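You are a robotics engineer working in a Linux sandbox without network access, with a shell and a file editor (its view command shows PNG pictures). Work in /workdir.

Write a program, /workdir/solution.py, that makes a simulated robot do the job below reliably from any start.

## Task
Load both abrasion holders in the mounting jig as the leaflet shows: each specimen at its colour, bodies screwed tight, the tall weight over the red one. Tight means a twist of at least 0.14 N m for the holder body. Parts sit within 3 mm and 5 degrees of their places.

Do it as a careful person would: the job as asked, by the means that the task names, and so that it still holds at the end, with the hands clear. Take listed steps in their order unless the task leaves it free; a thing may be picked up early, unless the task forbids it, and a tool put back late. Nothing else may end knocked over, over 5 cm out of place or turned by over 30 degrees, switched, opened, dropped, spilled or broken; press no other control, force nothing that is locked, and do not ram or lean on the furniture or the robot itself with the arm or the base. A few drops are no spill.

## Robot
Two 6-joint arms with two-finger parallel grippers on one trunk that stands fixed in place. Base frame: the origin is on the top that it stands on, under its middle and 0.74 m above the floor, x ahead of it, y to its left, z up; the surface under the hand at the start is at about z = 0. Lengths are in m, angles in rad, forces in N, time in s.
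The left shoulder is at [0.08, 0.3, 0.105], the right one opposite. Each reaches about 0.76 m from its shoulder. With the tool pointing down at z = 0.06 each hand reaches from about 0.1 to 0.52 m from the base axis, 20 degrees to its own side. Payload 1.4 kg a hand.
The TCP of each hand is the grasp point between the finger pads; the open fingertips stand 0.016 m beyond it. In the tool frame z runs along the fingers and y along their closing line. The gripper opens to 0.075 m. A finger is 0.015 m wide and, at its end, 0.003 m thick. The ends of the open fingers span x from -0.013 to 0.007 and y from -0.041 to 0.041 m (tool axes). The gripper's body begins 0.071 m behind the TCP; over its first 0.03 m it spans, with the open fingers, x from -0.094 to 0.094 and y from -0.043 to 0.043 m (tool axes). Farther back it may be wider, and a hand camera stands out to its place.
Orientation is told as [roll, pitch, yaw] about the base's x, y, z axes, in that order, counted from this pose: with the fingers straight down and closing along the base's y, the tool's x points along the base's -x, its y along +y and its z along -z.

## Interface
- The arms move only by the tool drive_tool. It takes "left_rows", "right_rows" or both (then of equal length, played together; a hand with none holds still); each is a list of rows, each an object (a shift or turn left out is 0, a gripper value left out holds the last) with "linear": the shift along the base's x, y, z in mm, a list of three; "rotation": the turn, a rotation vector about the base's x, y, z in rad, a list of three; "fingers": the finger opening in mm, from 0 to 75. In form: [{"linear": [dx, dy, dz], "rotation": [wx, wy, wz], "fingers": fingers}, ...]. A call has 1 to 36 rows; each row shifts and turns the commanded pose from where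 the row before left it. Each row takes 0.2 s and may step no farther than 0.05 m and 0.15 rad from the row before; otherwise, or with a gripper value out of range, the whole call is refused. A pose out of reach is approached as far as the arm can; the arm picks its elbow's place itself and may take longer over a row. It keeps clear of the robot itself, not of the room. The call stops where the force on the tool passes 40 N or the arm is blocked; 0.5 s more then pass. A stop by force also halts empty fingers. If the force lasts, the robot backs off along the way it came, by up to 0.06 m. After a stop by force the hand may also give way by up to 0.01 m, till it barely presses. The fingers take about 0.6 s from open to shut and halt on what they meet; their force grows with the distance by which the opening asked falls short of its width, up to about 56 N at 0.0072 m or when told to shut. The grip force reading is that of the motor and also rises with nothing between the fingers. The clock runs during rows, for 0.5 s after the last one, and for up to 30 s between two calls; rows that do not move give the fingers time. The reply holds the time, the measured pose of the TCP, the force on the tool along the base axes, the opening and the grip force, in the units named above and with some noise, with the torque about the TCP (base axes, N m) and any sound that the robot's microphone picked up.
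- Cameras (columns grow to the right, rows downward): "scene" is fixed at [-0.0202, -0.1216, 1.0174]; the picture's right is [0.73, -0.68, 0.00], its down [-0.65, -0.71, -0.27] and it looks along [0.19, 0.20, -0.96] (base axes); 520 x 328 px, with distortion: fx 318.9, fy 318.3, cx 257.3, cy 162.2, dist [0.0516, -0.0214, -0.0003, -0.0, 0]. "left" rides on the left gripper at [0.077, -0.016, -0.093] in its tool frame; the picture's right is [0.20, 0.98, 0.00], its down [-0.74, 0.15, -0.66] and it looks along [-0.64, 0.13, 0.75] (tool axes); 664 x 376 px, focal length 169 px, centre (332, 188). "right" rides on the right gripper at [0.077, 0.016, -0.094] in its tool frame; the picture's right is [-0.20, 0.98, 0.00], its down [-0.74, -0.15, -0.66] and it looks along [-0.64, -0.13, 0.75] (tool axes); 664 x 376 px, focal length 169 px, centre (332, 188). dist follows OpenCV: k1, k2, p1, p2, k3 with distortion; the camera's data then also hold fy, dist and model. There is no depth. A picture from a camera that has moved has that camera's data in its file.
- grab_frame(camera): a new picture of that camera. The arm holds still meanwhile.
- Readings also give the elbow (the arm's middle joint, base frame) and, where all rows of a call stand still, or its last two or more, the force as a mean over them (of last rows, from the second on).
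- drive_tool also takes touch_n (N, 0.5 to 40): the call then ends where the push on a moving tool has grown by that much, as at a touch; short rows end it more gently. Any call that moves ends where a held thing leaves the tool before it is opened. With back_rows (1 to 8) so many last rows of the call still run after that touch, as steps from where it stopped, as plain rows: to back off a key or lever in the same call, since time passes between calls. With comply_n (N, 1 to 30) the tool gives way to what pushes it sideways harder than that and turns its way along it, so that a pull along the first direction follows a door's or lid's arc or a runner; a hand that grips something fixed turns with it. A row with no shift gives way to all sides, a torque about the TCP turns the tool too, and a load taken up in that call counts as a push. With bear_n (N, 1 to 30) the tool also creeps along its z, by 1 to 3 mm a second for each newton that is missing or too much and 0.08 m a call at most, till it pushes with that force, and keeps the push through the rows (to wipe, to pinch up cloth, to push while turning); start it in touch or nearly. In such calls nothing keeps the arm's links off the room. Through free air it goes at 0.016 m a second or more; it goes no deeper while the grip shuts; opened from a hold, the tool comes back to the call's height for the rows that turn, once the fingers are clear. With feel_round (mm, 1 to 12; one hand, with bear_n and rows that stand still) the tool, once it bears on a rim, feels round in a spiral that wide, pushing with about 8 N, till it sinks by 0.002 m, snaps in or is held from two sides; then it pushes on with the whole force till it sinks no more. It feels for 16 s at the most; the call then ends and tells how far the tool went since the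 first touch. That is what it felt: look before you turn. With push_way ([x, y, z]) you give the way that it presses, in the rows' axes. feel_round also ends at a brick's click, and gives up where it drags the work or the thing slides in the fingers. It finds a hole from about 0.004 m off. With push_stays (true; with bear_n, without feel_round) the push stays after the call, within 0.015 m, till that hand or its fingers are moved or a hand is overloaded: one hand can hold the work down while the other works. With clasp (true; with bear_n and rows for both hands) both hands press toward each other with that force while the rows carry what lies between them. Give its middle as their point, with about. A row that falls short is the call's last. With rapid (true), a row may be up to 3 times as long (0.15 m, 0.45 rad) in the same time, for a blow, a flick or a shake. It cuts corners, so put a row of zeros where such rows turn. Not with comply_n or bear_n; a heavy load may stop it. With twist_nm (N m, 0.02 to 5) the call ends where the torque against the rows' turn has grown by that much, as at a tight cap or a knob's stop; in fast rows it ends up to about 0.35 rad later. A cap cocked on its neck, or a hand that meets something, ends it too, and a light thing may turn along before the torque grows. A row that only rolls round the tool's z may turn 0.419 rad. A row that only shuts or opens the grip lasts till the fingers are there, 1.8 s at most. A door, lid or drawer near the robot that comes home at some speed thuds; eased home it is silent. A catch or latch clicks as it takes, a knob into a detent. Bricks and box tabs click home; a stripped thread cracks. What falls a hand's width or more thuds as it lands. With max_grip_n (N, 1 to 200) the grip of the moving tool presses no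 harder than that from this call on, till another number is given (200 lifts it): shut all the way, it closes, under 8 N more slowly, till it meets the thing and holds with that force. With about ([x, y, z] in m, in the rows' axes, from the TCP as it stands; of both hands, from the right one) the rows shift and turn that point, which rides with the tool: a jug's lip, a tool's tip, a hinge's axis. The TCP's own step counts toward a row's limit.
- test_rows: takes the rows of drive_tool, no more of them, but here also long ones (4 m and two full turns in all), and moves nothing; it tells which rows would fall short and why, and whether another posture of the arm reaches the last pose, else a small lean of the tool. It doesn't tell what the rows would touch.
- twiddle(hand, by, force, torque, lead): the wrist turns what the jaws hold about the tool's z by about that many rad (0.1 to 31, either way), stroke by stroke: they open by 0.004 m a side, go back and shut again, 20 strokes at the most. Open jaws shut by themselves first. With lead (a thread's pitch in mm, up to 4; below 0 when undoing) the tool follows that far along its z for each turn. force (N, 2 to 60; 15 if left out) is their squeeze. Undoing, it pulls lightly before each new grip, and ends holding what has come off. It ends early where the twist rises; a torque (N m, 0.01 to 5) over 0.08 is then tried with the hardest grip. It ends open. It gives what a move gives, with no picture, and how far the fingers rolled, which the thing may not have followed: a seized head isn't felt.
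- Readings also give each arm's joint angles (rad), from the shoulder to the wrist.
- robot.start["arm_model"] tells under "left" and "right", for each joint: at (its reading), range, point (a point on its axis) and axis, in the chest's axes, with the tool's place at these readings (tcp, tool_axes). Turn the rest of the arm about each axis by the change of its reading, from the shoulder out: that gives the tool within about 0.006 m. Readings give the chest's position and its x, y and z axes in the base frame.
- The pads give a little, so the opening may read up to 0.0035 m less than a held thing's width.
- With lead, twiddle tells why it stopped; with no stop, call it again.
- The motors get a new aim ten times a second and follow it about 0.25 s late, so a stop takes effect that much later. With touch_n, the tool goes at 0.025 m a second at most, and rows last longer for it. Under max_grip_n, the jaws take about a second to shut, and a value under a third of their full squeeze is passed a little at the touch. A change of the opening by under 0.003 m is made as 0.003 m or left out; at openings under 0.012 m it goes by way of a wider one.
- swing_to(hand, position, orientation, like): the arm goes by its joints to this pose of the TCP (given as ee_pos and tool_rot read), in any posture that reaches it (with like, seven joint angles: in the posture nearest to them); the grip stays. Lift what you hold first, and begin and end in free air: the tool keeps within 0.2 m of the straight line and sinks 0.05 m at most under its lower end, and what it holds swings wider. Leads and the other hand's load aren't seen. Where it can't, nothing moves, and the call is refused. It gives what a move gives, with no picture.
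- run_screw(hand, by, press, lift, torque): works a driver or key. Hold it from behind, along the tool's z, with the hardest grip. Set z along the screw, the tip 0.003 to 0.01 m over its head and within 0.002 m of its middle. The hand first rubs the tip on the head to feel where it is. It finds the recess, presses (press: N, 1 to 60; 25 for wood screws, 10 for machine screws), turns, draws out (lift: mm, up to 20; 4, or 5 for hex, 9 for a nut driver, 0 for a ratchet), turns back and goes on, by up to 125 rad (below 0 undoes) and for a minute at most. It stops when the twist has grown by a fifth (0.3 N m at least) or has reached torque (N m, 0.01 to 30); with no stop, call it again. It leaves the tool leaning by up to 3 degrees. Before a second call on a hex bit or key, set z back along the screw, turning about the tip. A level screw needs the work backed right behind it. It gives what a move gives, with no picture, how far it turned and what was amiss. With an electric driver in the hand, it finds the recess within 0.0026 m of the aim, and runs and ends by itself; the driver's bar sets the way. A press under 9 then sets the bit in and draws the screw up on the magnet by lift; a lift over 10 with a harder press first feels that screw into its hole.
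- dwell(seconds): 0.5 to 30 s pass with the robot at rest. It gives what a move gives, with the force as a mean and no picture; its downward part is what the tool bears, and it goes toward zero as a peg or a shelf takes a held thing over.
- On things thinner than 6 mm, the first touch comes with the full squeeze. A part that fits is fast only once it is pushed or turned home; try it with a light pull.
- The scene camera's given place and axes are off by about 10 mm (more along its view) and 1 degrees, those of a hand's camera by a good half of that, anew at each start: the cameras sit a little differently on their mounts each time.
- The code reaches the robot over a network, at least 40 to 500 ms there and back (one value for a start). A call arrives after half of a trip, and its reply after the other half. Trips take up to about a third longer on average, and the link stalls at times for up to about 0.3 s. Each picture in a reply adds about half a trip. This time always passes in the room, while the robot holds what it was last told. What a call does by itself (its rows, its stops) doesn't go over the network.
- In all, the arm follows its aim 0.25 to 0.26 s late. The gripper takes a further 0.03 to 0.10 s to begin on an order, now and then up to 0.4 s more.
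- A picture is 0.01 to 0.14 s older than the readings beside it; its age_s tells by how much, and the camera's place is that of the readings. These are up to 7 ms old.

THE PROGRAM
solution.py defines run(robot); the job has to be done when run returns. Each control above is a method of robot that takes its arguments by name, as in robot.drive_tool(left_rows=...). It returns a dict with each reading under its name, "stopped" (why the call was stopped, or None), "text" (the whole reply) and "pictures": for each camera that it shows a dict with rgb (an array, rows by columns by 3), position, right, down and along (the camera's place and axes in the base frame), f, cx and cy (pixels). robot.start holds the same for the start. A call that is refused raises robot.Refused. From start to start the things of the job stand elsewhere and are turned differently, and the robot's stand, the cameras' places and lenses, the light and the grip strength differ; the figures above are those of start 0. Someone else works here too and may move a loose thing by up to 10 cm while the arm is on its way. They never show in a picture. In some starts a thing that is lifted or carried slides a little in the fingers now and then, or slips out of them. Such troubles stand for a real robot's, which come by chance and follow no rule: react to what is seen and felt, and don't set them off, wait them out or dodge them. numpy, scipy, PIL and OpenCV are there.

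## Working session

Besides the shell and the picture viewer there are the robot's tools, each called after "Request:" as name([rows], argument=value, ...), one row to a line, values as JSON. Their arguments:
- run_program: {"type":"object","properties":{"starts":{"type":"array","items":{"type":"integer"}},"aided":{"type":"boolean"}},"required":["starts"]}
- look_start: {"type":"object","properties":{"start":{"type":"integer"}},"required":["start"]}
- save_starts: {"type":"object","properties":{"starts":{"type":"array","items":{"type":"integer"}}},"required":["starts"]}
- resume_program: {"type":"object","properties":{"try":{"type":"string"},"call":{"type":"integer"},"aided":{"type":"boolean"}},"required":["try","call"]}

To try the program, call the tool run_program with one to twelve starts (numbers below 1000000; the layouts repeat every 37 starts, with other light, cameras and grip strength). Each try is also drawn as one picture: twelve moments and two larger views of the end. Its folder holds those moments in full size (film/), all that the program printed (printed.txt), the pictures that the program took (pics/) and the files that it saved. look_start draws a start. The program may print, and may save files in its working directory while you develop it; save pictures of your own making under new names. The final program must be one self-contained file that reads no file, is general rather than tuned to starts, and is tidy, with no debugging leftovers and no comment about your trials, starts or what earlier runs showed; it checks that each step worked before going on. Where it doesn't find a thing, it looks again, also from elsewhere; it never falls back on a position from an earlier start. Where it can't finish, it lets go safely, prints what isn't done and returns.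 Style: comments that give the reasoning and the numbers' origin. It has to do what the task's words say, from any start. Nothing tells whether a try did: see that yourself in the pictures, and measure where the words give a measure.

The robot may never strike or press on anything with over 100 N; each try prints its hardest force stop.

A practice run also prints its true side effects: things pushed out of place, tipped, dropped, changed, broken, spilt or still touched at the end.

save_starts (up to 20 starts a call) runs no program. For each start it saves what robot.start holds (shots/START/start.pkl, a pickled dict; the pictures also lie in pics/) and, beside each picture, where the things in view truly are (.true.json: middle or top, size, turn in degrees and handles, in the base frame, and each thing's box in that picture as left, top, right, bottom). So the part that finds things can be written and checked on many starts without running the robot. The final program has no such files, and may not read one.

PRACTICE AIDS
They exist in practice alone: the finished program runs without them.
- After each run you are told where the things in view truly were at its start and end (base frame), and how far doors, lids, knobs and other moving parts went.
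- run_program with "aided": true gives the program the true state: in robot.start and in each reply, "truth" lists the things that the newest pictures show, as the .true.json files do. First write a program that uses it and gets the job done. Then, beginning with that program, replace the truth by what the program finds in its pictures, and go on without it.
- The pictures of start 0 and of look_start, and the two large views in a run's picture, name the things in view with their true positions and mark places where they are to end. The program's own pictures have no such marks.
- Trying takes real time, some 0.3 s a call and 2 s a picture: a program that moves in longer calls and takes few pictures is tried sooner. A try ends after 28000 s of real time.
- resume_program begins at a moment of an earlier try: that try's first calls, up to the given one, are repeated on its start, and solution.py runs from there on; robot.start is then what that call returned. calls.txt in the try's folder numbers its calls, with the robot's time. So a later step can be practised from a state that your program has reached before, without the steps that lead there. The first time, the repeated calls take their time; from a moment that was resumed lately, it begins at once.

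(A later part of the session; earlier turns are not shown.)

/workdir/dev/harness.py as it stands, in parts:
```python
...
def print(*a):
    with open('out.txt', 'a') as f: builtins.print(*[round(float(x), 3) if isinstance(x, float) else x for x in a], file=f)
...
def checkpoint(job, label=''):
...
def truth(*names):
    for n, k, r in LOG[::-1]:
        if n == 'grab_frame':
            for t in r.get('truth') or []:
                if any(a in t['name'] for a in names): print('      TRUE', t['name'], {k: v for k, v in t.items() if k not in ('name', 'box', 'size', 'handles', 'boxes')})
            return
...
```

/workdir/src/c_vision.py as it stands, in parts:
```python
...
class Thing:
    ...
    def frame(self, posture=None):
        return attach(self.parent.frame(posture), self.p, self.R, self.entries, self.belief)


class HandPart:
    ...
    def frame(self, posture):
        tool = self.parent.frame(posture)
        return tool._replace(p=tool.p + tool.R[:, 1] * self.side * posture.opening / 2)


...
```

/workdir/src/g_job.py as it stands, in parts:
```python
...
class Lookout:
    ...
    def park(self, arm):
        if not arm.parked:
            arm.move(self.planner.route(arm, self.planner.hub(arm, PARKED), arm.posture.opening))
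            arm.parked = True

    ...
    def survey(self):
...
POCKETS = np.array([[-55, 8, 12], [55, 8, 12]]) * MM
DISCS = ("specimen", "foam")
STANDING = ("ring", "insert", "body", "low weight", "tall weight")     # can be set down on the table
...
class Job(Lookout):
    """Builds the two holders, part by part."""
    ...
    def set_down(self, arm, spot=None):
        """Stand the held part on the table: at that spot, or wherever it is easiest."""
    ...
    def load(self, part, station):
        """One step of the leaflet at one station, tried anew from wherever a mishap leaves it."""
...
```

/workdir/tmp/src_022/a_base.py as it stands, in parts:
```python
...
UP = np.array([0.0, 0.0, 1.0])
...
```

```bash
cd /workdir; cat src/d_scene.py src/e_arm.py
```

```text
from c_vision import *  # dev


# ---------------------------------------------------------------------------- the scene

VERBOSE = False  # dev
LOOSE = ("ring", "ring", "insert", "insert", "body", "body", "low weight", "tall weight")
# Where the two coloured patches lie on the jig (labels) and the board (specimens), and their area.
PATCHES = {"jig": (np.array([[-75, -44, 12], [35, -44, 12]]) * MM, 355e-6),
           "board": (np.array([[-60, -30, 22], [0, -30, 22]]) * MM, 1130e-6)}
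# The share of a shape's edges that usually matches in a right fit; wrong fits reach half of it.
USUAL = {"jig": 0.6, "board": 0.52, "specimen": 0.6, "foam": 0.6, "ring": 0.4, "insert": 0.48,
         "body": 0.5, "spindle": 0.27, "low weight": 0.62, "tall weight": 0.62}


def lying(spread, yaw=0.0):
    """The uncertainty of a thing that lies flat on its parent."""
    return [spread, spread, 0, 0, 0, yaw]


class Scene:
    """All things of the job, and the ways to find them in pictures."""

    def __init__(self, belief, arms):
        self.belief, self.arms = belief, arms
        self.jig, self.board, self.leaflet = (Thing(kind, belief) for kind in ("jig", "board", "leaflet"))
        self.specimens, self.foams, self.spindles = (
            [Thing(kind, belief) for _ in range(2)] for kind in ("specimen", "foam", "spindle"))
        self.loose = [Thing(kind, belief) for kind in LOOSE]
        self.probe = Thing("ring", belief)
        self.colours = {}       # for the jig and the board: which colour lies first along x
        self.bare = np.zeros((0, 3))    # places that have been seen to be bare table

    def things(self):
        every = (self.jig, self.board, self.leaflet, *self.specimens, *self.foams, *self.spindles, *self.loose)
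        return [thing for thing in every if thing.parent]

    def doubts(self, view, thing):
        """What may have changed unnoticed, ever more of it: entries of the belief, and by how much."""
        hexagonal = thing.kind == "ring"
        if thing is self.jig:                   # it is screwed down, so the arm has flexed
            return [(view.arm.drift, 4 * view.arm.DRIFT)]
        if thing is self.board:                 # pushed, or moved by someone
            return [(thing.entries, lying(0.005, 0.05)), (thing.entries, lying(0.06, 0.25))]
        if thing.parent in self.arms:           # slid or swung between the pads
            return [(thing.entries, [0.003, 0.0005, 0.003, 0.02, 0.1, 0.15 * hexagonal]),
                    (thing.entries, [0.008, 0.0005, 0.008, 0.02, 0.35, 0.15 * hexagonal])]
        if thing.parent is self.belief:
            return [(thing.entries, lying(0.008, 0.25 * hexagonal))]
        if thing.kind == "spindle":             # it leans by up to 4 degrees in its sleeve
            return [(thing.entries, [0.001, 0.001, 0, 0.04, 0.04, 0])]
        return [(thing.entries, lying(0.002, 0.05 * hexagonal))]

    def locate(self, view, thing):
        """Fit a thing to a picture; tell whether it was seen, or None if too little of it is in view.

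        The belief is only loosened where that explains the picture clearly better.
        """
        enough = 90 if thing in (self.jig, self.board) else 25
        fit, before = view.fit(thing, self.things()), self.belief.copy()
        if fit.points < enough:
            return None
        rating, chosen = fit.quality / USUAL[thing.kind] * (fit.shift < 6), before
        if VERBOSE: print("      fit", thing.kind, "%.2f %d %.1f" % (rating, fit.points, fit.shift))  # dev
        for level, (entries, sigma) in enumerate(self.doubts(view, thing)):
            if rating < (1.1, 0.62)[level]:
                self.belief.loosen(entries, sigma)
                wide = view.fit(thing, self.things())
                if wide.quality / USUAL[thing.kind] > max(rating + 0.15, 0.75) and wide.points >= enough:
                    fit, rating, chosen = wide, wide.quality / USUAL[thing.kind], self.belief.copy()
                    print("      WIDE", level, thing.kind, "%.2f %d %.1f" % (rating, fit.points, fit.shift))  # dev
                self.belief.restore(before)
        if rating > 0.62:
            self.belief.restore(chosen)
            view.accept(fit)
        return bool(rating > 0.62)

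    def share(self, view, colour, place, radius):
        """The share of a level patch that has that colour, or None if it is mostly hidden."""
        points = np.vstack([ring_of(radius * k, 0, 12) for k in (0.5, 1)]) + place
        points = points[view.visible(points, [t for t in self.things() if np.linalg.norm((t.frame().p - place)[:2]) > 0.01])]
        return sample(view.mask(colour), view.pixels(points)[None]).mean() if len(points) >= 16 else None

    def forget_gone(self, view):
        """Forget the parts near the camera in whose place the bare table shows; tell whether any."""
        gone = []
        for part in self.loose:
            if part.parent is self.belief and np.linalg.norm(part.frame().p - view.camera().p) < 0.35:
                odd = self.share(view, "odd", part.frame().p + 0.004 * UP, 0.018)
                if odd is not None and odd < 0.25 and not self.locate(view, part):
                    gone.append(part)
        for part in gone:
            part.forget()
        return gone

    def recall(self, view):
        """Place an earlier picture's camera anew, by the jig and the board where it shows them."""
        self.belief.reset(view.arm.drift, view.arm.DRIFT)
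        return [self.locate(view, thing) for thing in (self.jig, self.board) if thing.parent]

    def find_plate(self, plate, views):
        """Find the jig or the board by its blue and red patch; return the picture that shows it."""
        marks, area = PATCHES[plate.kind]
        pairs = []
        for view in views:
            blues, reds = ([s for s in view.spots(c) if 0.15 < s[2] / area < 2.5] for c in ("blue", "red"))
            pairs += [(view, blue, red) for blue in blues for red in reds
                      if 0.65 < np.linalg.norm(blue[1] - red[1]) / np.linalg.norm(marks[1] - marks[0]) < 1.4]
        pairs.sort(key=lambda pair: np.linalg.norm(pair[1][1] + pair[2][1] - 2 * pair[0].camera().p))
        known, before = plate.parent, self.belief.copy()
        for view, blue, red in pairs[:12]:
            for colours, spots in ((("blue", "red"), (blue, red)), (("red", "blue"), (red, blue))):
                self.belief.reset(view.arm.drift, view.arm.DRIFT)
                if not known:
                    way = spots[1][1] - spots[0][1]
                    R = about_z(np.arctan2(way[1], way[0]))
                    plate.put(self.belief, (spots[0][1] - R @ marks[0]) * [1, 1, 0], R, lying(0.1, 0.3))
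                for mark, spot in zip(marks, spots):
                    view.pin(plate, mark, spot[0])
                self.belief.loosen(plate.entries, lying(0 if known else 0.002, 0 if known else 0.02))
                if self.locate(view, plate):
                    self.colours[plate] = colours
                    return view
                self.belief.restore(before)
        plate.parent = known
        return None

    def stock_board(self):
        """The discs lie on 20 mm high pedestals in a 60 mm grid; the spindles stand in sleeves."""
        for i in range(2):
            self.specimens[i].put(self.board, [0.06 * i - 0.06, -0.03, 0.02], np.eye(3), lying(0.001))
            self.foams[i].put(self.board, [0.06 * i - 0.06, 0.03, 0.02], np.eye(3), lying(0.001))
            self.spindles[i].put(self.board, [0.062, 0.06 * i - 0.03, 0.01], np.eye(3), [4e-4, 4e-4, 0, 0.01, 0.01, 0])

    def find_leaflet(self, views):
        """Find the leaflet's stand behind the jig: its face hides the table, and green lies round it."""
        along = np.linspace(-0.2, 0.2, 9)
        face = [(x, -0.0965 + z * 0.364, z) for x in along for z in (0.008, 0.03)]
        face += [(x, -0.0965 + z * 0.364, z) for x in (-0.2, 0.2) for z in (0.06, 0.1, 0.15)]
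        around = [(x, y, 0) for x in along for y in (-0.105, -0.125)]
        around += [(x, y, 0) for x in (-0.22, -0.24, 0.22, 0.24) for y in (-0.095, -0.085)]
        points = np.array(face + around)
        sign = np.r_[-np.ones(len(face)), np.ones(len(around))]
        jig = self.jig.frame()
        best = np.array([0, 0.3, 0])
        for span, count in (((0.3, 0.16, 0.36), (25, 17, 9)), ((0.025, 0.02, 0.09), (9, 9, 9))):
            poses = best + np.stack(np.meshgrid(*(np.linspace(-s, s, n) for s, n in zip(span, count))), -1).reshape(-1, 3)
            at = (points @ np.swapaxes(about_z(poses[:, 2]), 1, 2) + poses[:, None] * [1, 1, 0]) @ jig.R.T + jig.p
            total, seen = 0, 0
            for view in views:
                pixels = view.pixels(at)
                total = total + sample((2 * view.mask("table") - 1) * view.free(), pixels)
                seen = seen + sample(view.free(), pixels)
            score = (total / (seen + 1) * sign).mean(1)
            best = poses[score.argmax()]
        self.leaflet.put(self.belief, jig.p + jig.R @ (best * [1, 1, 0]), jig.R @ about_z(best[2]), [0] * 6)
        return score.max()

    def odd_places(self, views):
        """Places of about a part's size that differ from the table in all pictures that show them."""
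        cell = 0.004
        grid = np.stack(np.meshgrid(np.arange(-0.08, 0.76, cell), np.arange(-0.76, 0.76, cell), 0.008, indexing="ij"), -1)[:, :, 0]
        total, weight, plain = (np.zeros(grid.shape[:2], np.float32) for _ in range(3))
        for view in views:
            camera = view.camera()
            distance = np.linalg.norm(grid - camera.p, axis=2)
            seen = distance < 0.62
            seen[seen] = view.visible(grid[seen], self.things())
            sharpness = seen * camera.p[2] / distance ** 3
            total += sharpness * sample(view.mask("odd"), view.pixels(grid))
            weight += sharpness
        # The mast's foot, the arms' base plates and the leaflet's rim are no parts.
        weight *= (np.hypot(grid[..., 0], grid[..., 1]) > 0.075) & (grid[..., 0] > 0)
        for arm in self.arms:
            weight *= (np.abs(grid - arm.footing().p)[..., :2] > [0.045, 0.11]).any(2)
        room = np.ones(grid.shape[:2])
        for thing in (self.leaflet, self.jig, self.board):
            if thing.parent:
                frame = thing.frame()
                room = np.minimum(room, thing.shape.distance((grid * [1, 1, 0.5] - frame.p) @ frame.R) - 0.006 * (thing is self.leaflet))
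        weight *= room > 0.006
        known = (weight > 0).astype(np.float32)
        odd = total / (weight + 1e-6) * known

        def share(inner, outer):
            radius = np.hypot(*np.mgrid[-16:17, -16:17]) * cell
            kernel = ((radius >= inner) & (radius < outer)).astype(np.float32)
            count = cv2.filter2D(known, -1, kernel, borderType=cv2.BORDER_CONSTANT)
            return cv2.filter2D(odd, -1, kernel, borderType=cv2.BORDER_CONSTANT) / (count + 0.15 * kernel.sum())

        inside, outside = share(0, 0.024), share(0.034, 0.06)
        bare = (cv2.erode(known, np.ones((17, 17))) > 0) & (share(0, 0.045) < 0.08)
        self.bare = np.unique(np.vstack([self.bare, grid[::10, ::10][bare[::10, ::10]] * [1, 1, 0]]), axis=0)
        score = cv2.GaussianBlur(inside - 0.6 * outside, (0, 0), 1)
        peaks = (score == cv2.dilate(score, np.ones((9, 9)))) & (score > 0.2) & (outside < 0.5) & (room > 0.012)
        return (grid[peaks] * [1, 1, 0])[np.argsort(-score[peaks])][:24]

    def rate(self, kind, place, views):
        """How well a part of that kind near that place explains the pictures (1 is usual), and its frame."""
        probe, before = self.probe, self.belief.copy()
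        probe.kind, probe.shape = kind, SHAPES[kind]
        probe.put(self.belief, place, np.eye(3), lying(0.009, 0.4 if kind == "ring" else 0))
        qualities = []
        for view in views:
            if view.posture is not view.arm.posture:
                self.belief.reset(view.arm.drift, view.arm.DRIFT)
            fit = view.fit(probe, self.things())
            qualities.append(fit.quality / USUAL[kind] * min(1, fit.points / 45))
            if qualities[-1] > 0.5:
                view.accept(fit)
        frame = probe.frame()
        self.belief.restore(before)
        return np.mean(qualities), frame

    def find_parts(self, views):
        """Look for the loose parts that are still missing; each place goes to the kind that fits best."""
        finds, kinds = [], dict.fromkeys(part.kind for part in self.loose if not part.parent)
        for place in self.odd_places(views) if kinds else ():
            showing = [v for v in views if v.visible(ring_of(0.025, 0.02, 8) + place, self.things()).sum() >= 6]
            showing.sort(key=lambda view: np.linalg.norm(view.camera().p - place))
            if showing:
                rated = {kind: self.rate(kind, place, showing[:3]) for kind in kinds}
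                kind = max(rated, key=lambda k: rated[k][0])
                finds.append((rated[kind][0], kind, rated[kind][1]))
        for rating, kind, frame in sorted(finds, key=lambda find: -find[0]):
            missing = [part for part in self.loose if part.kind == kind and not part.parent]
            apart = all(np.linalg.norm(part.frame().p - frame.p) > 0.035 for part in self.loose if part.parent)
            if rating > 0.5: print("   find", kind, round(rating, 2), frame.p.round(3), bool(missing and apart))  # dev
            if rating > 0.65 and missing and apart:
                missing[0].put(self.belief, frame.p, frame.R, lying(0.004, 0.25 if kind == "ring" else 0))
from d_scene import *  # dev


# ---------------------------------------------------------------------------- moving an arm

class Trouble(Exception):
    """A step didn't go as planned."""


class Arm(ArmModel):
    """Drives one arm in joint space, making up for the friction of its soft joints.

    A joint comes to rest short of its aim by a band (friction, against the way it last moved)
    plus a droop (gravity). Both are learnt from the readings and added to the next aim.
    """

    # From ramps of the aim against the readings: half the width of each joint's dead band, and
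    # how far from the wanted place a joint may stick after it has broken loose.
    BAND = np.array([5, 13, 10, 7, 7, 9]) * 1e-3
    SLIP = np.array([2, 5, 3.5, 2, 1.7, 2.5]) * 1e-3
    STIFFNESS = np.array([80, 80, 80, 10, 10, 10.0])     # N m per rad

    def __init__(self, robot, name, belief):
        super().__init__(name, robot.start, belief)
        self.robot, self.reply = robot, robot.start
        self.aim = self.posture.q.copy()
        self.droop, self.band = np.zeros(6), self.BAND.copy()
        self.held, self.parked = None, False

    def note(self, q):
        """Take in new joint readings: the gears' play is taken up within about 3 mrad."""
        moved = q - self.posture.q
        self.belief.fade(self.drift, np.exp(-np.abs(moved) / 0.2 - np.abs(moved).max()), self.DRIFT)
        self.posture = self.posture._replace(q=q, side=(self.posture.side + moved / 0.003).clip(-1, 1))

    def call(self, control, **arguments):
        try:
            self.reply = getattr(self.robot, control)(**arguments)
        except self.robot.Refused as refusal:
            raise Trouble(f"the robot refused {control}: {refusal}") from None
        # The tool's pose is read more steadily than the joints, so these are reckoned from it.
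        rough = np.array(self.reply[self.name + "_joint angles"])[self.chain.moving]
        self.note(self.chain.inverse(*self.read_pose(self.reply), rough)[0])
        self.posture = self.posture._replace(opening=self.reply[self.name + "_gripper_width"])
        return self.reply

    def look(self):
        picture = self.robot.grab_frame(camera=self.name)["pictures"][self.name]
        R = camera_axes(picture) @ self.mount[1].T
        self.note(self.chain.inverse(picture["position"] - R @ self.mount[0], R, self.posture.q)[0])
        return View(picture, self.posture)

    def drive(self, aims, rest=2, fingers=None, **options):
        """Send the joints' aims, one a row, and let the arm settle for so many rows."""
        aims = np.clip(aims, self.chain.limits[:, 0] + 0.005, self.chain.limits[:, 1] - 0.005)
        p, R, _, _ = self.chain.forward(np.vstack([self.aim, aims]))
        rows = []
        for shift, w in zip(np.diff(p, axis=0), turn_of(R[1:] @ np.swapaxes(R[:-1], 1, 2))):
            parts = int(max(np.linalg.norm(shift) / 0.049, np.linalg.norm(w) / 0.149)) + 1     # a row's limits
            rows += [{"linear": (shift / MM / parts).tolist(), "rotation": (w / parts).tolist()} for _ in range(parts)]
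        rows += [{"linear": [0, 0, 0]} for _ in range(rest)]
        if fingers is not None:
            rows[0]["fingers"] = float(np.clip(fingers / MM, 0, 75))
        self.aim = aims[-1].copy()
        for first in range(0, len(rows), 36):
            reply = self.call("drive_tool", **{self.name + "_rows": rows[first:first + 36]}, **options)
            short = [key for key in reply if "out of reach" in key]
            if reply["stopped"] or short:
                # The robot has dropped the rest of the rows and now aims at about where it is.
                self.aim = self.posture.q.copy()
                raise Trouble(f"the {self.name} arm was stopped: {reply['stopped'] or reply[short[0]]}")

    def synchronise(self):
        """Rows are steps from the robot's last aim; an absolute move in free air tells that aim."""
        p, R, _, _ = self.chain.forward(self.posture.q)
        self.aim = self.posture.q.copy()
        angles = Rotation.from_matrix(R @ FINGERS_DOWN).as_euler("xyz")
        self.call("swing_to", hand=self.name, position=p.tolist(), orientation=angles.tolist())

    def lead(self, q):
        """By how much the aim has to lead the joints to carry the load, friction aside."""
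        load = self.chain.torques(q, self.posture.payload) - self.chain.torques(q)
        return self.droop - load / self.STIFFNESS

    def move(self, path, pace=1.0, rest=2, free=True, **options):
        """Go through the postures of a path. Only in free air can the lags be learnt."""
        start, aims = self.posture.q, []
        lag, way = self.aim - start - self.lead(start), np.zeros(6)
        for goal in path:
            p, R, _, _ = self.chain.forward(np.linspace(start, goal, 9))
            size = max(np.linalg.norm(np.diff(p, axis=0), axis=1).max() / 0.03,
                       np.linalg.norm(turn_of(R[1:] @ np.swapaxes(R[:-1], 1, 2)), axis=1).max() / 0.11)
            way = np.sign(goal - start) * (np.abs(goal - start) > 4e-4)
            lag = np.where(way, self.band * way, lag)
            steps = np.linspace(start, goal, int(8 * size / pace) + 2)[1:]
            aims += list(steps + self.lead(steps) + lag)
            start = goal
        before = self.posture.q
        self.drive(aims, rest, **options)
        if free:
            miss = (start - self.posture.q) * np.abs(way)
            if np.abs(start - before).max() > 0.06:     # another posture: mostly the droop is new
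                self.droop += 0.5 * miss
                self.band += 0.1 * miss * way
            else:
                stuck = np.abs(self.posture.q - before) < 0.3 * np.abs(start - before)
                miss = np.where(stuck, way * np.maximum(np.abs(miss), 0.003), miss)
                self.droop += 0.35 * miss
                self.band += 0.35 * miss * way
            self.band = self.band.clip(0.3 * self.BAND, 2.2 * self.BAND)

    def solve(self, p, R, seed=None):
        """The postures for these true poses of the tool."""
        q, room = self.reach(p, R, seed)
        if room.min() < 0:
            raise Trouble(f"the {self.name} arm can't reach there")
        return q

    def line(self, p, R):
        """Postures along the straight line from the tool's true pose to this one."""
        tool = self.frame()
        share = np.linspace(0, 1, int(np.linalg.norm(p - tool.p) / 0.02) + 2)[1:, None]
        return self.solve(tool.p + share * (p - tool.p), turn(share * turn_of(R @ tool.R.T)) @ tool.R, self.posture.q)

    def dip(self, q, depth):
        """The posture in which the shoulder alone has lowered the tool by that much."""
        p, _, points, axes = self.chain.forward(q)
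        return q + np.eye(6)[1] * depth / -np.cross(axes[1], p - points[1])[2]

    def press(self, depth, more):
        """Lower the tool by the shoulder alone: by that depth, or by the angle more if that is more."""
        q = self.posture.q
        step = self.dip(q, depth) - q
        self.move([q + np.eye(6)[1] * max(step[1], more)], pace=0.15, rest=3, free=False)

    def settle(self, p, R, point, within, gap=0.0):
        """Bring the tool to a pose, or to where a dip by gap will take it there.

        The tolerances (sideways, height, lean, yaw) hold at the given point. As every joint that
        breaks loose adds an error of its own, only the most promising set of joints is moved.
        Returns whether the tool stood within the tolerances already.
        """
        sets = np.array([[(k >> j) & 1 for j in range(6)] for k in range(1, 64)], bool)
        droop, band = self.droop.copy(), self.band.copy()
        for attempt in range(10):
            goal = self.solve(p, R, self.posture.q)
            _, _, points, axes = self.truly(self.posture._replace(q=goal))
            M = np.vstack([np.cross(axes, point - points).T, axes.T])
            if gap:
                # The shoulder's arc is exact, so a miss along it costs nothing but height.
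                M[[0, 1, 3, 4, 5]] -= np.outer(M[[0, 1, 3, 4, 5], 1], M[2] / M[2, 1])
            M /= np.array(within)[[0, 0, 1, 2, 2, 3], None]
            miss = M @ (self.dip(goal, -gap) - self.posture.q)
            worst = max(np.hypot(*miss[:2]), abs(miss[2]), np.hypot(*miss[3:5]), abs(miss[5]))
            print("      settle", self.name, np.round(miss * np.array(within)[[0, 0, 1, 2, 2, 3]] * 1000, 1))  # dev
            if worst < (1 if attempt < 6 else 1.5):
                return attempt == 0
            A = M * sets[:, None]
            steps = np.linalg.solve(np.swapaxes(A, 1, 2) @ A + 1e-3 * np.eye(6), (miss @ A)[..., None])[..., 0]
            cost = ((steps @ M.T - miss) ** 2).sum(1) + 0.5 * ((A * self.SLIP) ** 2).sum((1, 2))
            self.move([self.posture.q + steps[cost.argmin()]], rest=3)
            # A hand that is held back by something must not learn to push ever harder.
            self.droop = self.droop.clip(droop - self.BAND, droop + self.BAND)
        self.droop, self.band = droop, band
        self.relax()
        if worst > 3:
            raise Trouble(f"the {self.name} hand doesn't get to where it should be")
        return False

    def relax(self):
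        """Take the push off whatever the tool touches, without moving it."""
        self.drive([self.posture.q + self.lead(self.posture.q)], rest=1)

    def fingers(self, opening, force=200):
        self.drive([self.aim], rest=3, fingers=opening, max_grip_n=force)

    def balls(self, q, opening, load=None):
        """Middles and radii of balls that cover hand, arm and load in these postures."""
        p, R, points, _ = self.truly(self.posture._replace(q=q))
        # The fingers widen toward the tool's -x: from 13 mm at their ends to 72 mm at their roots.
        hand = [(x, side * (opening / MM + thick) / 2, z, thick / 2) for side in (1, -1)
                for z, thick, far, n in ((14.6, 2.8, -9, 4), (8, 4, -14, 4), (0, 5.5, -22, 5), (-10, 7.4, -33, 5),
                                         (-22, 12, -48, 5), (-34, 14, -62, 5), (-48, 22, -74, 5), (-62, 26, -74, 4))
                for x in np.linspace(6.5 - thick / 2, far + thick / 2, n)]
        hand += [(x, y, -90, 21) for x in (-73, -40, -7) for y in (-42, -14, 14, 42)]
        hand += [(-44, 0, -130, 42), (-44, 0, -170, 48), (40, 0, -108, 22), (*(self.mount[0] / MM + [5, 0, -8]), 24)]
        hand = np.array(hand) * MM
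        if load is not None:
            hand = np.vstack([hand, np.c_[load, np.zeros(len(load))]])
        links = [points[..., a, :] + share * (points[..., a + 1, :] - points[..., a, :])
                 for a in (1, 2) for share in (0.2, 0.4, 0.6, 0.8, 1.0)]
        middles = np.concatenate([hand[:, :3] @ np.swapaxes(R, -1, -2) + p[..., None, :], np.stack(links, -2)], -2)
        return middles, np.r_[hand[:, 3], np.full(len(links), 0.048)]
```

```bash
cd /workdir; cat src/f_plan.py dev/harness.py dev/build.py dev/see.py dev/moves.py dev/replay.py
```

```text
from e_arm import *  # dev


# ---------------------------------------------------------------------------- planning

# How each kind is held: the opening that is read then, the opening on the way in and out, the
# height of the fingertips over its underside (all mm), the squeeze (N), its mass (kg), and how
# far it is lifted straight up (mm).
Hold = namedtuple("Hold", "width wide narrow tips force mass lift")
HOLDS = {
    "ring": Hold(46, 64, 56, 10, 200, 0.05, 30),            # by its collar, or else its hexagon
    "specimen": Hold(36.5, 50, 46, -3, 2, 0, 25),           # by its rim, which stands free; gently
    "foam": Hold(34.5, 50, 46, -2.5, 2, 0, 25),
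    "insert": Hold(13.6, 32, 24, 8.5, 200, 0.05, 30),       # by its stem
    "body": Hold(22.8, 42, 36, 31, 200, 0.1, 35),           # by its neck
    "spindle": Hold(16.5, 32, 28, 39, 200, 0.05, 35),       # by its collar
    "low weight": Hold(53.6, 72, 68, 5, 200, 0.33, 35),
    "tall weight": Hold(53.6, 72, 68, 9, 200, 0.52, 40),
    "skirt": Hold(54.3, 70, 70, 4, 40, 0, 25),              # the body again, for turning it
    "tamp": Hold(0, 0, 0, 0, 20, 0, 25),                    # shut fingers, for pressing a disc flat
}
TILTS = np.array([0, 0.12, 0.24, 0.36, 0.48, 0.6, 0.72])


def grip_for(kind, tilt, yaw=0.0):
    """The pose in the tool of a level part that is taken with the fingers leaning by tilt."""
    R = (turn([0, -tilt, 0]) @ FINGERS_DOWN).T @ about_z(yaw)
    # The part's axis runs through the middle of the fingers' ends, which are 12 mm wide and
    # 16 mm beyond the TCP; tilted, it keeps toward their lower corner, where they reach deepest.
    return np.array([0.002 * np.sin(tilt), 0, 0.016]) - R @ UP * (HOLDS[kind].tips + 3 * np.sin(tilt)) * MM, R


def grips_for(kind, tilts=TILTS):
    """The grips to choose from. A ring's flats face the pads, so a grip that is too low can't turn it."""
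    pairs = [grip_for(kind, tilt, np.pi / 6 * (kind == "ring")) for tilt in tilts]
    return tuple(np.array(column) for column in zip(*pairs))


def tool_pose(grip, p, R):
    """Where the tool has to be for the part that it holds to have the pose (p, R)."""
    tool = R @ np.swapaxes(grip[1], -1, -2)
    return p - apply(tool, grip[0]), tool


class Planner:
    """Chooses postures and paths that keep clear of the things, the mast and the other arm."""

    def __init__(self, scene, arms):
        self.scene, self.arms = scene, arms
        self.shunned = []       # postures in which the present step has failed

    def clearance(self, arm, q, opening, handled=(), load=None):
        """The least distance of arm and load from all else; the fingers may meet what is handled."""
        middles, radii = arm.balls(q, opening, load)
        gaps = middles[..., 2] - radii
        mast = np.hypot(middles[..., 0], middles[..., 1]) - radii
        gaps = np.minimum(gaps, np.minimum(mast - 0.04, np.maximum(mast - 0.06, gaps - 0.06)))
        for other in self.arms:
            # Foot and shoulder, with the robot's own margin; of the arm's own, only the hand keeps clear.
            foot = np.linalg.norm(middles[..., :2] - other.chain.foot[:2], axis=-1) - 0.075
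            foot = np.maximum(foot, middles[..., 2] - 0.17) - radii
            gaps = np.minimum(gaps, np.where((other is arm) & (radii > 0.045), 1, foot))
            if other is not arm:
                theirs, sizes = other.balls(other.posture.q, 0.075)
                for middle, size in zip(theirs[sizes > 0.023], sizes[sizes > 0.023]):
                    gaps = np.minimum(gaps, np.linalg.norm(middles - middle, axis=-1) - radii - size - 0.03)
        for thing in self.scene.things():
            if thing.parent not in self.arms:
                frame = thing.frame()
                local = (middles - frame.p) @ frame.R
                beyond = np.maximum(thing.shape.corners.min(0) - local, local - thing.shape.corners.max(0))
                near = (beyond.max(-1) - radii < 0.04) & ((thing not in handled) | (radii > 0.0065))
                # The leaflet is found by its colour alone, to about 8 mm.
                doubt = 0.008 if thing is self.scene.leaflet else 0
                gap = thing.shape.distance(local[near]) - np.broadcast_to(radii, near.shape)[near] - doubt
                gaps[near] = np.minimum(gaps[near], gap)
        return gaps.min(-1)

    def stances(self, arm, kind, grip, p, R, rise, opening, handled):
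        """For each grip the cost of the best way to stand over a place, and the part's axes then.

        The tool has to get straight down by rise to the pose (p, R) of the part, which may be
        turned by any angle that its symmetry allows.
        """
        count = 6 if kind == "ring" else 24
        turned = R @ about_z(np.arange(count) * 2 * np.pi / count)
        at, tool = tool_pose((grip[0][:, None], grip[1][:, None]), p, turned)
        heights = np.array([0, 0.3, 0.65, 1])[:, None, None, None] * rise * UP
        q, room = arm.reach(at + heights, tool)
        room = room.min(0)
        able = room > 0.05
        cost = np.full(able.shape, np.inf)
        if able.any():
            q = q[:, able]
            gap = self.clearance(arm, q, opening, handled).min(0)
            lean = np.arccos(np.clip(-tool[..., 2, 2], -1, 1))[able]
            # Wanted: 15 mm of room, joints off their limits, an arm that isn't stretched (the
            # elbow's angle is 0 then), upright fingers and a wrist that is little rolled.
            cost[able] = np.where(gap > 0.002, 3 * (1 - gap / 0.015).clip(0) ** 2 + 2 * (1 - room[able] / 0.2).clip(0) ** 2
                                  + 2 * (0.8 - q[0, :, 2]).clip(0) + 2 * lean ** 2 + 0.2 * q[0, :, 5] ** 2, np.inf)
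            for posture in self.shunned:
                cost[able] += 2 * (posture.arm is arm) * (np.abs(q - posture.q).max(-1).min(0) < 0.3)
        return cost.min(1), turned[cost.argmin(1)]

    def hub(self, arm, bearing, radius=0.2, z=0.23, tilt=0.3):
        """A posture with the hand drawn in, well above all parts; bearing counts outward."""
        heading = about_z(bearing * np.sign(arm.chain.foot[1]))
        return arm.chain.inverse(arm.chain.foot + heading @ [radius, 0, z], heading @ turn([0, -tilt, 0]) @ FINGERS_DOWN)[0]

    def viewpoints(self, arm, place):
        """Postures spread over the arm's reach, those first from which it sees the place best."""
        hubs = np.array([(bearing, *rest) for bearing in np.arange(-1.75, 1.6, 0.25)
                         for rest in ((0.17, 0.17, 0), (0.2, 0.23, 0.3), (0.29, 0.19, 0.4), (0.38, 0.18, 0.55))])
        q = np.array([self.hub(arm, *hub) for hub in hubs])
        q = q[(arm.chain.room(q) > 0.03) & (self.clearance(arm, q, 0.075) > 0.02)]
        # The camera's view is free of the fingers up to a little beyond the point under them.
        under = arm.chain.forward(q)[0] * [1, 1, 0]
        spread = []
        for posture in q[np.argsort(np.linalg.norm(under + 0.04 * unit(under - arm.chain.foot) - place * [1, 1, 0], axis=1))]:
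            if all(np.abs(posture - other).max() > 0.33 for other in spread):
                spread.append(posture)
        return spread

    def route(self, arm, goal, opening, load=None):
        """A path in joint space: straight if that is clear, else raised or drawn in on the way."""
        def ways_out(q):
            hub = np.r_[q[0], self.hub(arm, 0)[1:5], q[5]]
            raised = [q - np.eye(6)[1] * angle for angle in (0, 0.1, 0.22, 0.4)]
            return np.array(raised + [r + share * (hub - r) for r in raised[::2] for share in (0.3, 0.6)] + [hub])

        def gaps(a, b):
            steps = int(np.abs(b - a)[..., :5].max() / 0.04) + 3
            return self.clearance(arm, np.linspace(a, b, min(steps, 30)), opening, load=load)

        start = arm.posture.q
        first, last = ways_out(start), ways_out(goal)
        leave, arrive = gaps(start, first), gaps(goal, last)
        # The ends may be as close as they are; between them the lag of the joints asks for 20 mm.
        short = [(np.minimum(g[0], 0.02) - g.min(0)).clip(0) for g in (leave, arrive)]
        between = gaps(*np.broadcast_arrays(first[:, None], last[None])).min(0)
        length = (np.abs(first - start).max(1)[:, None] + np.abs(first[:, None] - last).max(2) + np.abs(last - goal).max(1))
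        cost = 300 * (short[0][:, None] + short[1] + (0.02 - between).clip(0)) + length
        i, j = np.unravel_index(cost.argmin(), cost.shape)
        if between[i, j] < min(0.004, leave[0, 0], arrive[0, 0]) - 1e-4:
            raise Trouble(f"the {arm.name} arm has no free way there")
        return [q for q, needed in ((first[i], i), (last[j], j), (goal, True)) if needed]
_run = run
LOG, OFFSET, LIVE = [], 0, None
import builtins
np.set_printoptions(precision=3, suppress=True, linewidth=200)
def print(*a):
    with open('out.txt', 'a') as f: builtins.print(*[round(float(x), 3) if isinstance(x, float) else x for x in a], file=f)
def _pk():
    import pickle, sys, types
    m = types.ModuleType(__name__); m.__dict__.update(globals()); sys.modules.setdefault(__name__, m)
    for k, v in globals().items():
        if isinstance(v, type): setattr(sys.modules[__name__], k, v)
    return pickle
def checkpoint(job, label=''):
    pickle = _pk()
    class P(pickle.Pickler):
        def persistent_id(self, o):
            if o is LIVE: return 'robot'
            if isinstance(o, Shape): return ('shape', [k for k, v in SHAPES.items() if v is o][0])
            if isinstance(o, dict) and ('pictures' in o or 'stopped' in o): return ('reply', {k: v for k, v in o.items() if k not in ('pictures', 'truth')}.items().__iter__().__reduce__()[1][0])
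            if isinstance(o, View): return 'none'
    n = len(LOG) + OFFSET
    P(open('ck_%d.pkl' % n, 'wb')).dump(job); print('== ck', n, label)
def restore(run, n):
    global OFFSET
    pickle = _pk(); OFFSET = n
    class U(pickle.Unpickler):
        def find_class(self, m, k): return globals()[k] if k in globals() and not m.startswith(('numpy', 'scipy', 'builtins')) else super().find_class(m, k)
        def persistent_load(self, p): return LIVE if p == 'robot' else None if p == 'none' else SHAPES[p[1]] if p[0] == 'shape' else dict(p[1])
    job = U(open('/workdir/runs/%s/ck_%d.pkl' % (run, n), 'rb')).load()
    for t in job.scene.things() + [job.scene.probe]:
        if not hasattr(t, 'swell'): t.swell = job.belief.add([0.0008 / np.ptp(t.shape.corners[:, 0])])
    return job
def truth(*names):
    for n, k, r in LOG[::-1]:
        if n == 'grab_frame':
            for t in r.get('truth') or []:
                if any(a in t['name'] for a in names): print('      TRUE', t['name'], {k: v for k, v in t.items() if k not in ('name', 'box', 'size', 'handles', 'boxes')})
            return
def run(robot):
    import pickle, time, traceback
    global LIVE
    log = LOG
    def slim(r):
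        r = dict(r)
        if r.get('pictures'):
            r['pictures'] = {c: {**P, 'rgb': cv2.imencode('.png', P['rgb'])[1]} for c, P in r['pictures'].items()}
        return r
    class Logged:
        start, Refused = robot.start, robot.Refused
        def __getattr__(self, name):
            def call(**k):
                try:
                    r = getattr(robot, name)(**k)
                except robot.Refused as e:
                    log.append((name, k, str(e))); raise
                log.append((name, k, slim(r))); return r
            return call
    t0 = time.time(); LIVE = Logged()
    try:
        _run(LIVE)
    except BaseException:
        print(traceback.format_exc()); builtins.print(traceback.format_exc()[-200:])
    pickle.dump((slim(robot.start), log), open('log.pkl', 'wb'))
    builtins.print('calls', len(log), 'pictures', sum(n == 'grab_frame' for n, _, _ in log), 'real %.0fs cpu %.0fs' % (time.time() - t0, time.process_time()))
import sys,glob,re
main=sys.argv[1] if len(sys.argv)>1 else None
src=''
for f in sorted(glob.glob('/workdir/src/[a-z]_*.py')):
    t=open(f).read()
    t=re.sub(r'^from [a-z]_\w+ import \*.*\n','',t,flags=re.M)
    if main=='final': t=''.join(l for l in t.splitlines(True) if not l.rstrip().endswith('# dev'))
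    src+=t
if main!='final':
    if main: src+='\n\n'+open(main).read()
    src+='\n\n'+open('/workdir/dev/harness.py').read()
open('/workdir/solution.py','w').write(src); compile(src,'solution.py','exec'); print(len(src.splitlines()),'lines')
"""see.py run kind first last [half scale cols]: replay; print believed vs true and crop each fit of that kind within calls first..last -> tmp/a.png"""
import sys; sys.path.insert(0,'/workdir/dev'); from replay import *
run,kind,first,last=sys.argv[1],sys.argv[2],int(sys.argv[3]),int(sys.argv[4])
half,k,cols=[int(a) for a in sys.argv[5:8]] or (45,4,4)
ims=[]
def hook(G,v,t,good,n):
    if n>last: raise End()
    if kind in t.kind and n>=first:
        f=t.frame(v.posture); c=f.p+f.R[:,2]*t.shape.corners[:,2].max()/2
        tr=sorted([(np.linalg.norm(np.subtract(x['centre'],c)),x['centre'],x['yaw'],x['tilt']) for x in G.LAST.get('truth') or [] if kind in x['name']])[:1]
        print(n,good,(c*1000).round(1),'yaw %.1f tilt %.1f'%(np.degrees(G.yaw_of(f.R))%60,np.degrees(np.arccos(f.R[2,2]))),'sw %.3f'%G.JOB.belief.x[t.swell][0],[(x[1],x[2]%60,x[3]) for x in tr])
        ims.append(crop(v,[t],G.SCENE.things(),half,k,label=str(n),draw=not os.environ.get('RAW')))
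replay(run,hook); mont(ims,cols,'tmp/a.png',1.0)
"""moves.py run name...: print when the truth of those things changes between pictures"""
import sys,pickle,numpy as np
st,log=pickle.load(open('/workdir/runs/%s/log.pkl'%sys.argv[1],'rb'))
known=[]
for i,(n,k,r) in enumerate(log):
    if isinstance(r,dict):
        if r.get('stopped'): print(i+1,'STOP',r['stopped'])
        for a,b in r.items():
            if 'sound' in a or 'heard' in a or 'micro' in a: print(i+1,a,b)
        for t in r.get('truth') or []:
            if any(a in t['name'] for a in sys.argv[2:]):
                key=(t['name'],tuple(t['centre']),t['yaw'],t.get('tilt'))
                if key not in known: known.append(key); print(i+1,*key)
"""replay(run, hook, source): run a logged try offline. hook(G, view, thing, good, n) is called after each locate."""
import sys,os,pickle,types,numpy as np,cv2
sys.path[:0]=['/workdir/tmp']; from mont import mont
np.set_printoptions(precision=3,suppress=True,linewidth=200)
class End(BaseException): pass
def load(run):
    st,log=pickle.load(open('/workdir/runs/%s/log.pkl'%run,'rb')); return fat(st),log
def fat(r):
    r=dict(r)
    if r.get('pictures'): r['pictures']={c:{**P,'rgb':cv2.imdecode(P['rgb'],1)} for c,P in r['pictures'].items()}
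    return r
def module(source):
    m=types.ModuleType('sol'); sys.modules['sol']=m; exec(compile(open(source).read(),source,'exec'),m.__dict__); return m
def replay(run,hook=None,source=None,prep=None,quiet=True):
    st,log=load(run); G=module(source or '/workdir/runs/%s/solution.py'%run); G.N=0
    class R:
        start=st
        class Refused(Exception): pass
        def __getattr__(s,name):
            def call(**k):
                if G.N>=len(log) or log[G.N][0]!=name: raise End('log ends at %d'%G.N)
                r=log[G.N][2]; G.N+=1
                if isinstance(r,str): raise R.Refused(r)
                G.LAST=r=fat(r); G.LOG.append((name,k,r)); return r
            return call
    if hook:
        old=G.Scene.locate
        def locate(s,view,thing,*a,**k):
            good=old(s,view,thing,*a,**k); G.SCENE=s; hook(G,view,thing,good,G.N); return good
        G.Scene.locate=locate
    G.checkpoint=lambda job,*a: setattr(G,'JOB',job); G.print=(lambda *a:None) if quiet else print
    if prep: prep(G)
    G.LIVE=R()
    try: G._run(G.LIVE)
    except End as e: print(e)
    except Exception as e: print('ended with',repr(e))
    return G
def crop(v,things,others=(),half=40,k=5,gam=0.7,label='',draw=True):
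    t=things[0]; c=v.camera(); f=t.frame(v.posture); mid=f.p+f.R@(t.shape.corners.max(0)+t.shape.corners.min(0))/2
    u=v.project((mid-c.p)@c.R).clip(0,v.size-1).astype(int)
    im=np.pad((255*(v.image.clip(0,255)/255)**gam).astype('u1'),((half,half),(half,half),(0,0)))[u[1]:u[1]+2*half,u[0]:u[0]+2*half]
    im=cv2.resize(im,None,fx=k,fy=k,interpolation=cv2.INTER_CUBIC)
    for t,col in zip(things if draw else [],[(255,0,255),(0,255,255),(255,255,0),(0,255,0)]*4):
        P,_=v.edges(t,t.frame(v.posture),c,others)
        for p in v.project(P)-u+half: cv2.circle(im,tuple(np.round(((p+.5)*k-.5)*16).astype(int)),20,col,-1,cv2.LINE_AA,4)
    im=np.ascontiguousarray(im[::-1,::-1]); cv2.putText(im,label,(3,14),0,0.45,(255,0,0),1,cv2.LINE_AA); return im
```

```bash
cd /workdir; python - <<'EOF'
p='src/g_job.py'; s=open(p).read()
i=s.index('\n\ndef run(robot):')
s=s[:i]+'''
    def finish(self):
        """Put down whatever is still held, and draw both hands back from the work."""
        for arm in self.arms:
            try:
                if arm.held:
                    self.set_down(arm)
                self.park(arm)
            except Trouble as trouble:
                print(f"The {arm.name} hand isn't clear: {trouble}")


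def run(robot):
    job, left = Job(robot), ["all steps"]
    try:
        job.survey()
        steps = list(job.steps())
        for done, step in enumerate(steps):
            left = [f"{SIDES[station]} {part.kind}" for part, station in steps[done:]]
            job.load(*step)
        print("Both holders are loaded.")
    except Trouble as trouble:
        print(f"Giving up: {trouble}. Not done: {', '.join(left)}.")
    job.finish()
'''
s=s.replace('DISCS = ("specimen", "foam")','SIDES = ("left", "right")\nDISCS = ("specimen", "foam")')
open(p,'w').write(s)
EOF
cat > tmp/m1.py <<'EOF'
VERBOSE=True
def run(robot):
    job=Job(robot); job.survey()
    print([ (p.kind,p.parent and p.frame().p) for p in job.scene.loose])
    try:
        for part,s in job.steps():
            checkpoint(job,(part.kind,s)); job.load(part,s); truth(part.kind.split()[0])
        builtins.print('DONE')
    except Trouble as t:
        builtins.print('GAVE UP',part.kind,s,t)
    checkpoint(job,'end')
    job.finish()
EOF
python dev/build.py tmp/m1.py; ls runs | tail -3
```

```text
1977 lines
022_start7
022_start8
022_start9
```

Request:
run_program(starts=[0,1,4,7], aided=true)

```text
start 0: the program ran to its end; ended at 1117 s after 678 calls; force stops 0; side effects: none; picture: runs/023_start0/film.png
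truly, at the start (base frame, m): blue specimen disc middle [0.353, 0.408, 0.021], turned -91.0 degrees; foam disc middle [0.413, 0.407, 0.022], turned -91.0 degrees; holder insert middle [0.186, -0.195, 0.01], turned 155.0 degrees; holder spindle middle [0.35, 0.286, 0.058], turned -91.0 degrees; low loading weight middle [0.38, -0.102, 0.01], turned -99.0 degrees; holder ring middle [0.145, 0.185, 0.008], turned -128.0 degrees; red specimen disc middle [0.352, 0.348, 0.021], turned -91.0 degrees; foam disc middle [0.412, 0.347, 0.022], turned -91.0 degrees; holder insert middle [0.144, 0.032, 0.01], turned 72.0 degrees; holder spindle middle [0.41, 0.285, 0.058], turned -91.0 degrees; tall loading weight middle [0.294, -0.097, 0.016], turned -47.0 degrees; holder body middle [0.17, -0.076, 0.024], turned -55.0 degrees; holder body middle [0.369, 0.017, 0.024], turned 97.0 degrees; specimen board middle [0.382, 0.347, 0.017], turned -91.0 degrees; leaflet middle [0.579, 0.11, 0.133], turned -90.0 degrees
truly, at the end (base frame, m): holder ring middle [0.29, 0.165, 0.02], turned 30.0 degrees; holder spindle middle [0.264, 0.415, 0.009], turned 77.0 degrees; low loading weight middle [0.289, 0.158, 0.078], turned -83.0 degrees; holder ring middle [0.29, 0.055, 0.02], turned 149.0 degrees; holder spindle middle [0.29, 0.055, 0.094], turned -164.0 degrees; tall loading weight middle [0.29, 0.056, 0.116], turned -31.0 degrees; holder body middle [0.29, 0.055, 0.045], turned -20.0 degrees; holder body middle [0.29, 0.164, 0.044], turned 98.0 degrees; specimen board middle [0.382, 0.347, 0.017], turned -91.0 degrees
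DONE
calls 678 pictures 190 real 1521s cpu 72s

start 1: the program ran to its end; ended at 1109 s after 598 calls; force stops 0; side effects: none; picture: runs/023_start1/film.png
truly, at the start (base frame, m): holder ring middle [0.287, 0.289, 0.008], turned 46.0 degrees; blue specimen disc middle [0.387, 0.379, 0.021], turned -94.0 degrees; foam disc middle [0.446, 0.375, 0.022], turned -94.0 degrees; holder insert middle [0.489, -0.213, 0.01], turned -48.0 degrees; holder spindle middle [0.378, 0.257, 0.058], turned -94.0 degrees; low loading weight middle [0.455, 0.148, 0.01], turned -162.0 degrees; holder ring middle [0.207, 0.11, 0.008], turned 33.0 degrees; red specimen disc middle [0.383, 0.319, 0.021], turned -94.0 degrees; foam disc middle [0.442, 0.315, 0.022], turned -94.0 degrees; holder insert middle [0.173, -0.026, 0.01], turned -22.0 degrees; holder spindle middle [0.439, 0.254, 0.058], turned -94.0 degrees; tall loading weight middle [0.46, -0.073, 0.016], turned -154.0 degrees; holder body middle [0.336, -0.068, 0.024], turned -47.0 degrees; holder body middle [0.304, -0.259, 0.024], turned -34.0 degrees; specimen board middle [0.412, 0.317, 0.017], turned -94.0 degrees; leaflet middle [0.616, 0.137, 0.133], turned -90.0 degrees
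truly, at the end (base frame, m): holder ring middle [0.339, 0.165, 0.02], turned -30.0 degrees; foam disc middle [0.339, 0.165, 0.017], turned -133.0 degrees; holder insert middle [0.489, -0.213, 0.01], turned -48.0 degrees; holder spindle middle [0.378, 0.257, 0.058], turned -94.0 degrees; foam disc middle [0.442, 0.315, 0.022], turned -94.0 degrees; holder insert middle [0.173, -0.026, 0.01], turned -22.0 degrees; holder spindle middle [0.439, 0.254, 0.058], turned -94.0 degrees; tall loading weight middle [0.46, -0.073, 0.016], turned -154.0 degrees; holder body middle [0.336, -0.068, 0.024], turned -47.0 degrees; holder body middle [0.304, -0.259, 0.024], turned -34.0 degrees; specimen board middle [0.412, 0.317, 0.017], turned -94.0 degrees
GAVE UP foam 0 the foam isn't found
calls 598 pictures 233 real 981s cpu 109s

start 4: the program ran to its end; ended at 1149 s after 784 calls; force stops 0; side effects: none; picture: runs/023_start4/film.png
truly, at the start (base frame, m): holder ring middle [0.375, 0.33, 0.008], turned -131.0 degrees; blue specimen disc middle [0.39, 0.201, 0.021], turned -99.0 degrees; foam disc middle [0.45, 0.192, 0.022], turned -99.0 degrees; holder insert middle [0.113, -0.18, 0.01], turned -57.0 degrees; holder spindle middle [0.372, 0.081, 0.058], turned -99.0 degrees; low loading weight middle [0.357, -0.418, 0.01], turned 135.0 degrees; holder ring middle [0.229, 0.017, 0.008], turned 3.0 degrees; red specimen disc middle [0.381, 0.142, 0.021], turned -99.0 degrees; foam disc middle [0.44, 0.133, 0.022], turned -99.0 degrees; holder insert middle [0.251, -0.103, 0.01], turned 64.0 degrees; holder spindle middle [0.431, 0.072, 0.058], turned -99.0 degrees; tall loading weight middle [0.2, -0.376, 0.016], turned 86.0 degrees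; holder body middle [0.368, -0.25, 0.024], turned -99.0 degrees; holder body middle [0.449, -0.018, 0.024], turned -38.0 degrees; specimen board middle [0.411, 0.137, 0.017], turned -99.0 degrees; leaflet middle [0.615, -0.123, 0.133], turned -89.0 degrees
truly, at the end (base frame, m): holder ring middle [0.34, -0.035, 0.02], turned 148.0 degrees; holder spindle middle [0.34, -0.035, 0.094], turned -106.0 degrees; low loading weight middle [0.34, -0.035, 0.111], turned -149.0 degrees; holder ring middle [0.34, -0.145, 0.02], turned 29.0 degrees; holder spindle middle [0.051, 0.059, 0.009], turned -2.0 degrees; tall loading weight middle [0.337, -0.15, 0.084], turned -169.0 degrees; holder body middle [0.34, -0.145, 0.045], turned -100.0 degrees; holder body middle [0.34, -0.035, 0.045], turned -71.0 degrees
DONE
calls 784 pictures 201 real 1581s cpu 78s

start 7: the program ran to its end; ended at 1424 s after 837 calls; force stops 0; side effects: none; picture: runs/023_start7/film.png
truly, at the start (base frame, m): holder ring middle [0.301, 0.226, 0.008], turned 140.0 degrees; blue specimen disc middle [0.418, 0.182, 0.021], turned -94.0 degrees; foam disc middle [0.478, 0.178, 0.022], turned -94.0 degrees; holder insert middle [0.344, -0.251, 0.01], turned -23.0 degrees; holder spindle middle [0.41, 0.061, 0.058], turned -94.0 degrees; low loading weight middle [0.461, -0.25, 0.01], turned 75.0 degrees; holder ring middle [0.204, -0.211, 0.008], turned 15.0 degrees; red specimen disc middle [0.414, 0.122, 0.021], turned -94.0 degrees; foam disc middle [0.474, 0.118, 0.022], turned -94.0 degrees; holder insert middle [0.212, -0.131, 0.01], turned 65.0 degrees; holder spindle middle [0.469, 0.057, 0.058], turned -94.0 degrees; tall loading weight middle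 [0.462, -0.45, 0.016], turned 175.0 degrees; holder body middle [0.199, 0.025, 0.024], turned 59.0 degrees; holder body middle [0.408, -0.343, 0.024], turned 18.0 degrees; specimen board middle [0.444, 0.12, 0.017], turned -94.0 degrees; leaflet middle [0.629, -0.09, 0.133], turned -90.0 degrees
truly, at the end (base frame, m): holder ring middle [0.34, -0.035, 0.02], turned 88.0 degrees; holder insert middle [0.34, -0.145, 0.029], turned -38.0 degrees; holder spindle middle [0.34, -0.035, 0.094], turned -104.0 degrees; low loading weight middle [0.34, -0.036, 0.11], turned 117.0 degrees; holder ring middle [0.34, -0.145, 0.02], turned 28.0 degrees; holder spindle middle [0.34, -0.145, 0.094], turned -92.0 degrees; tall loading weight middle [0.34, -0.145, 0.116], turned -139.0 degrees; holder body middle [0.34, -0.035, 0.045], turned 83.0 degrees; holder body middle [0.34, -0.145, 0.045], turned 61.0 degrees
DONE
calls 837 pictures 199 real 1897s cpu 87s
```

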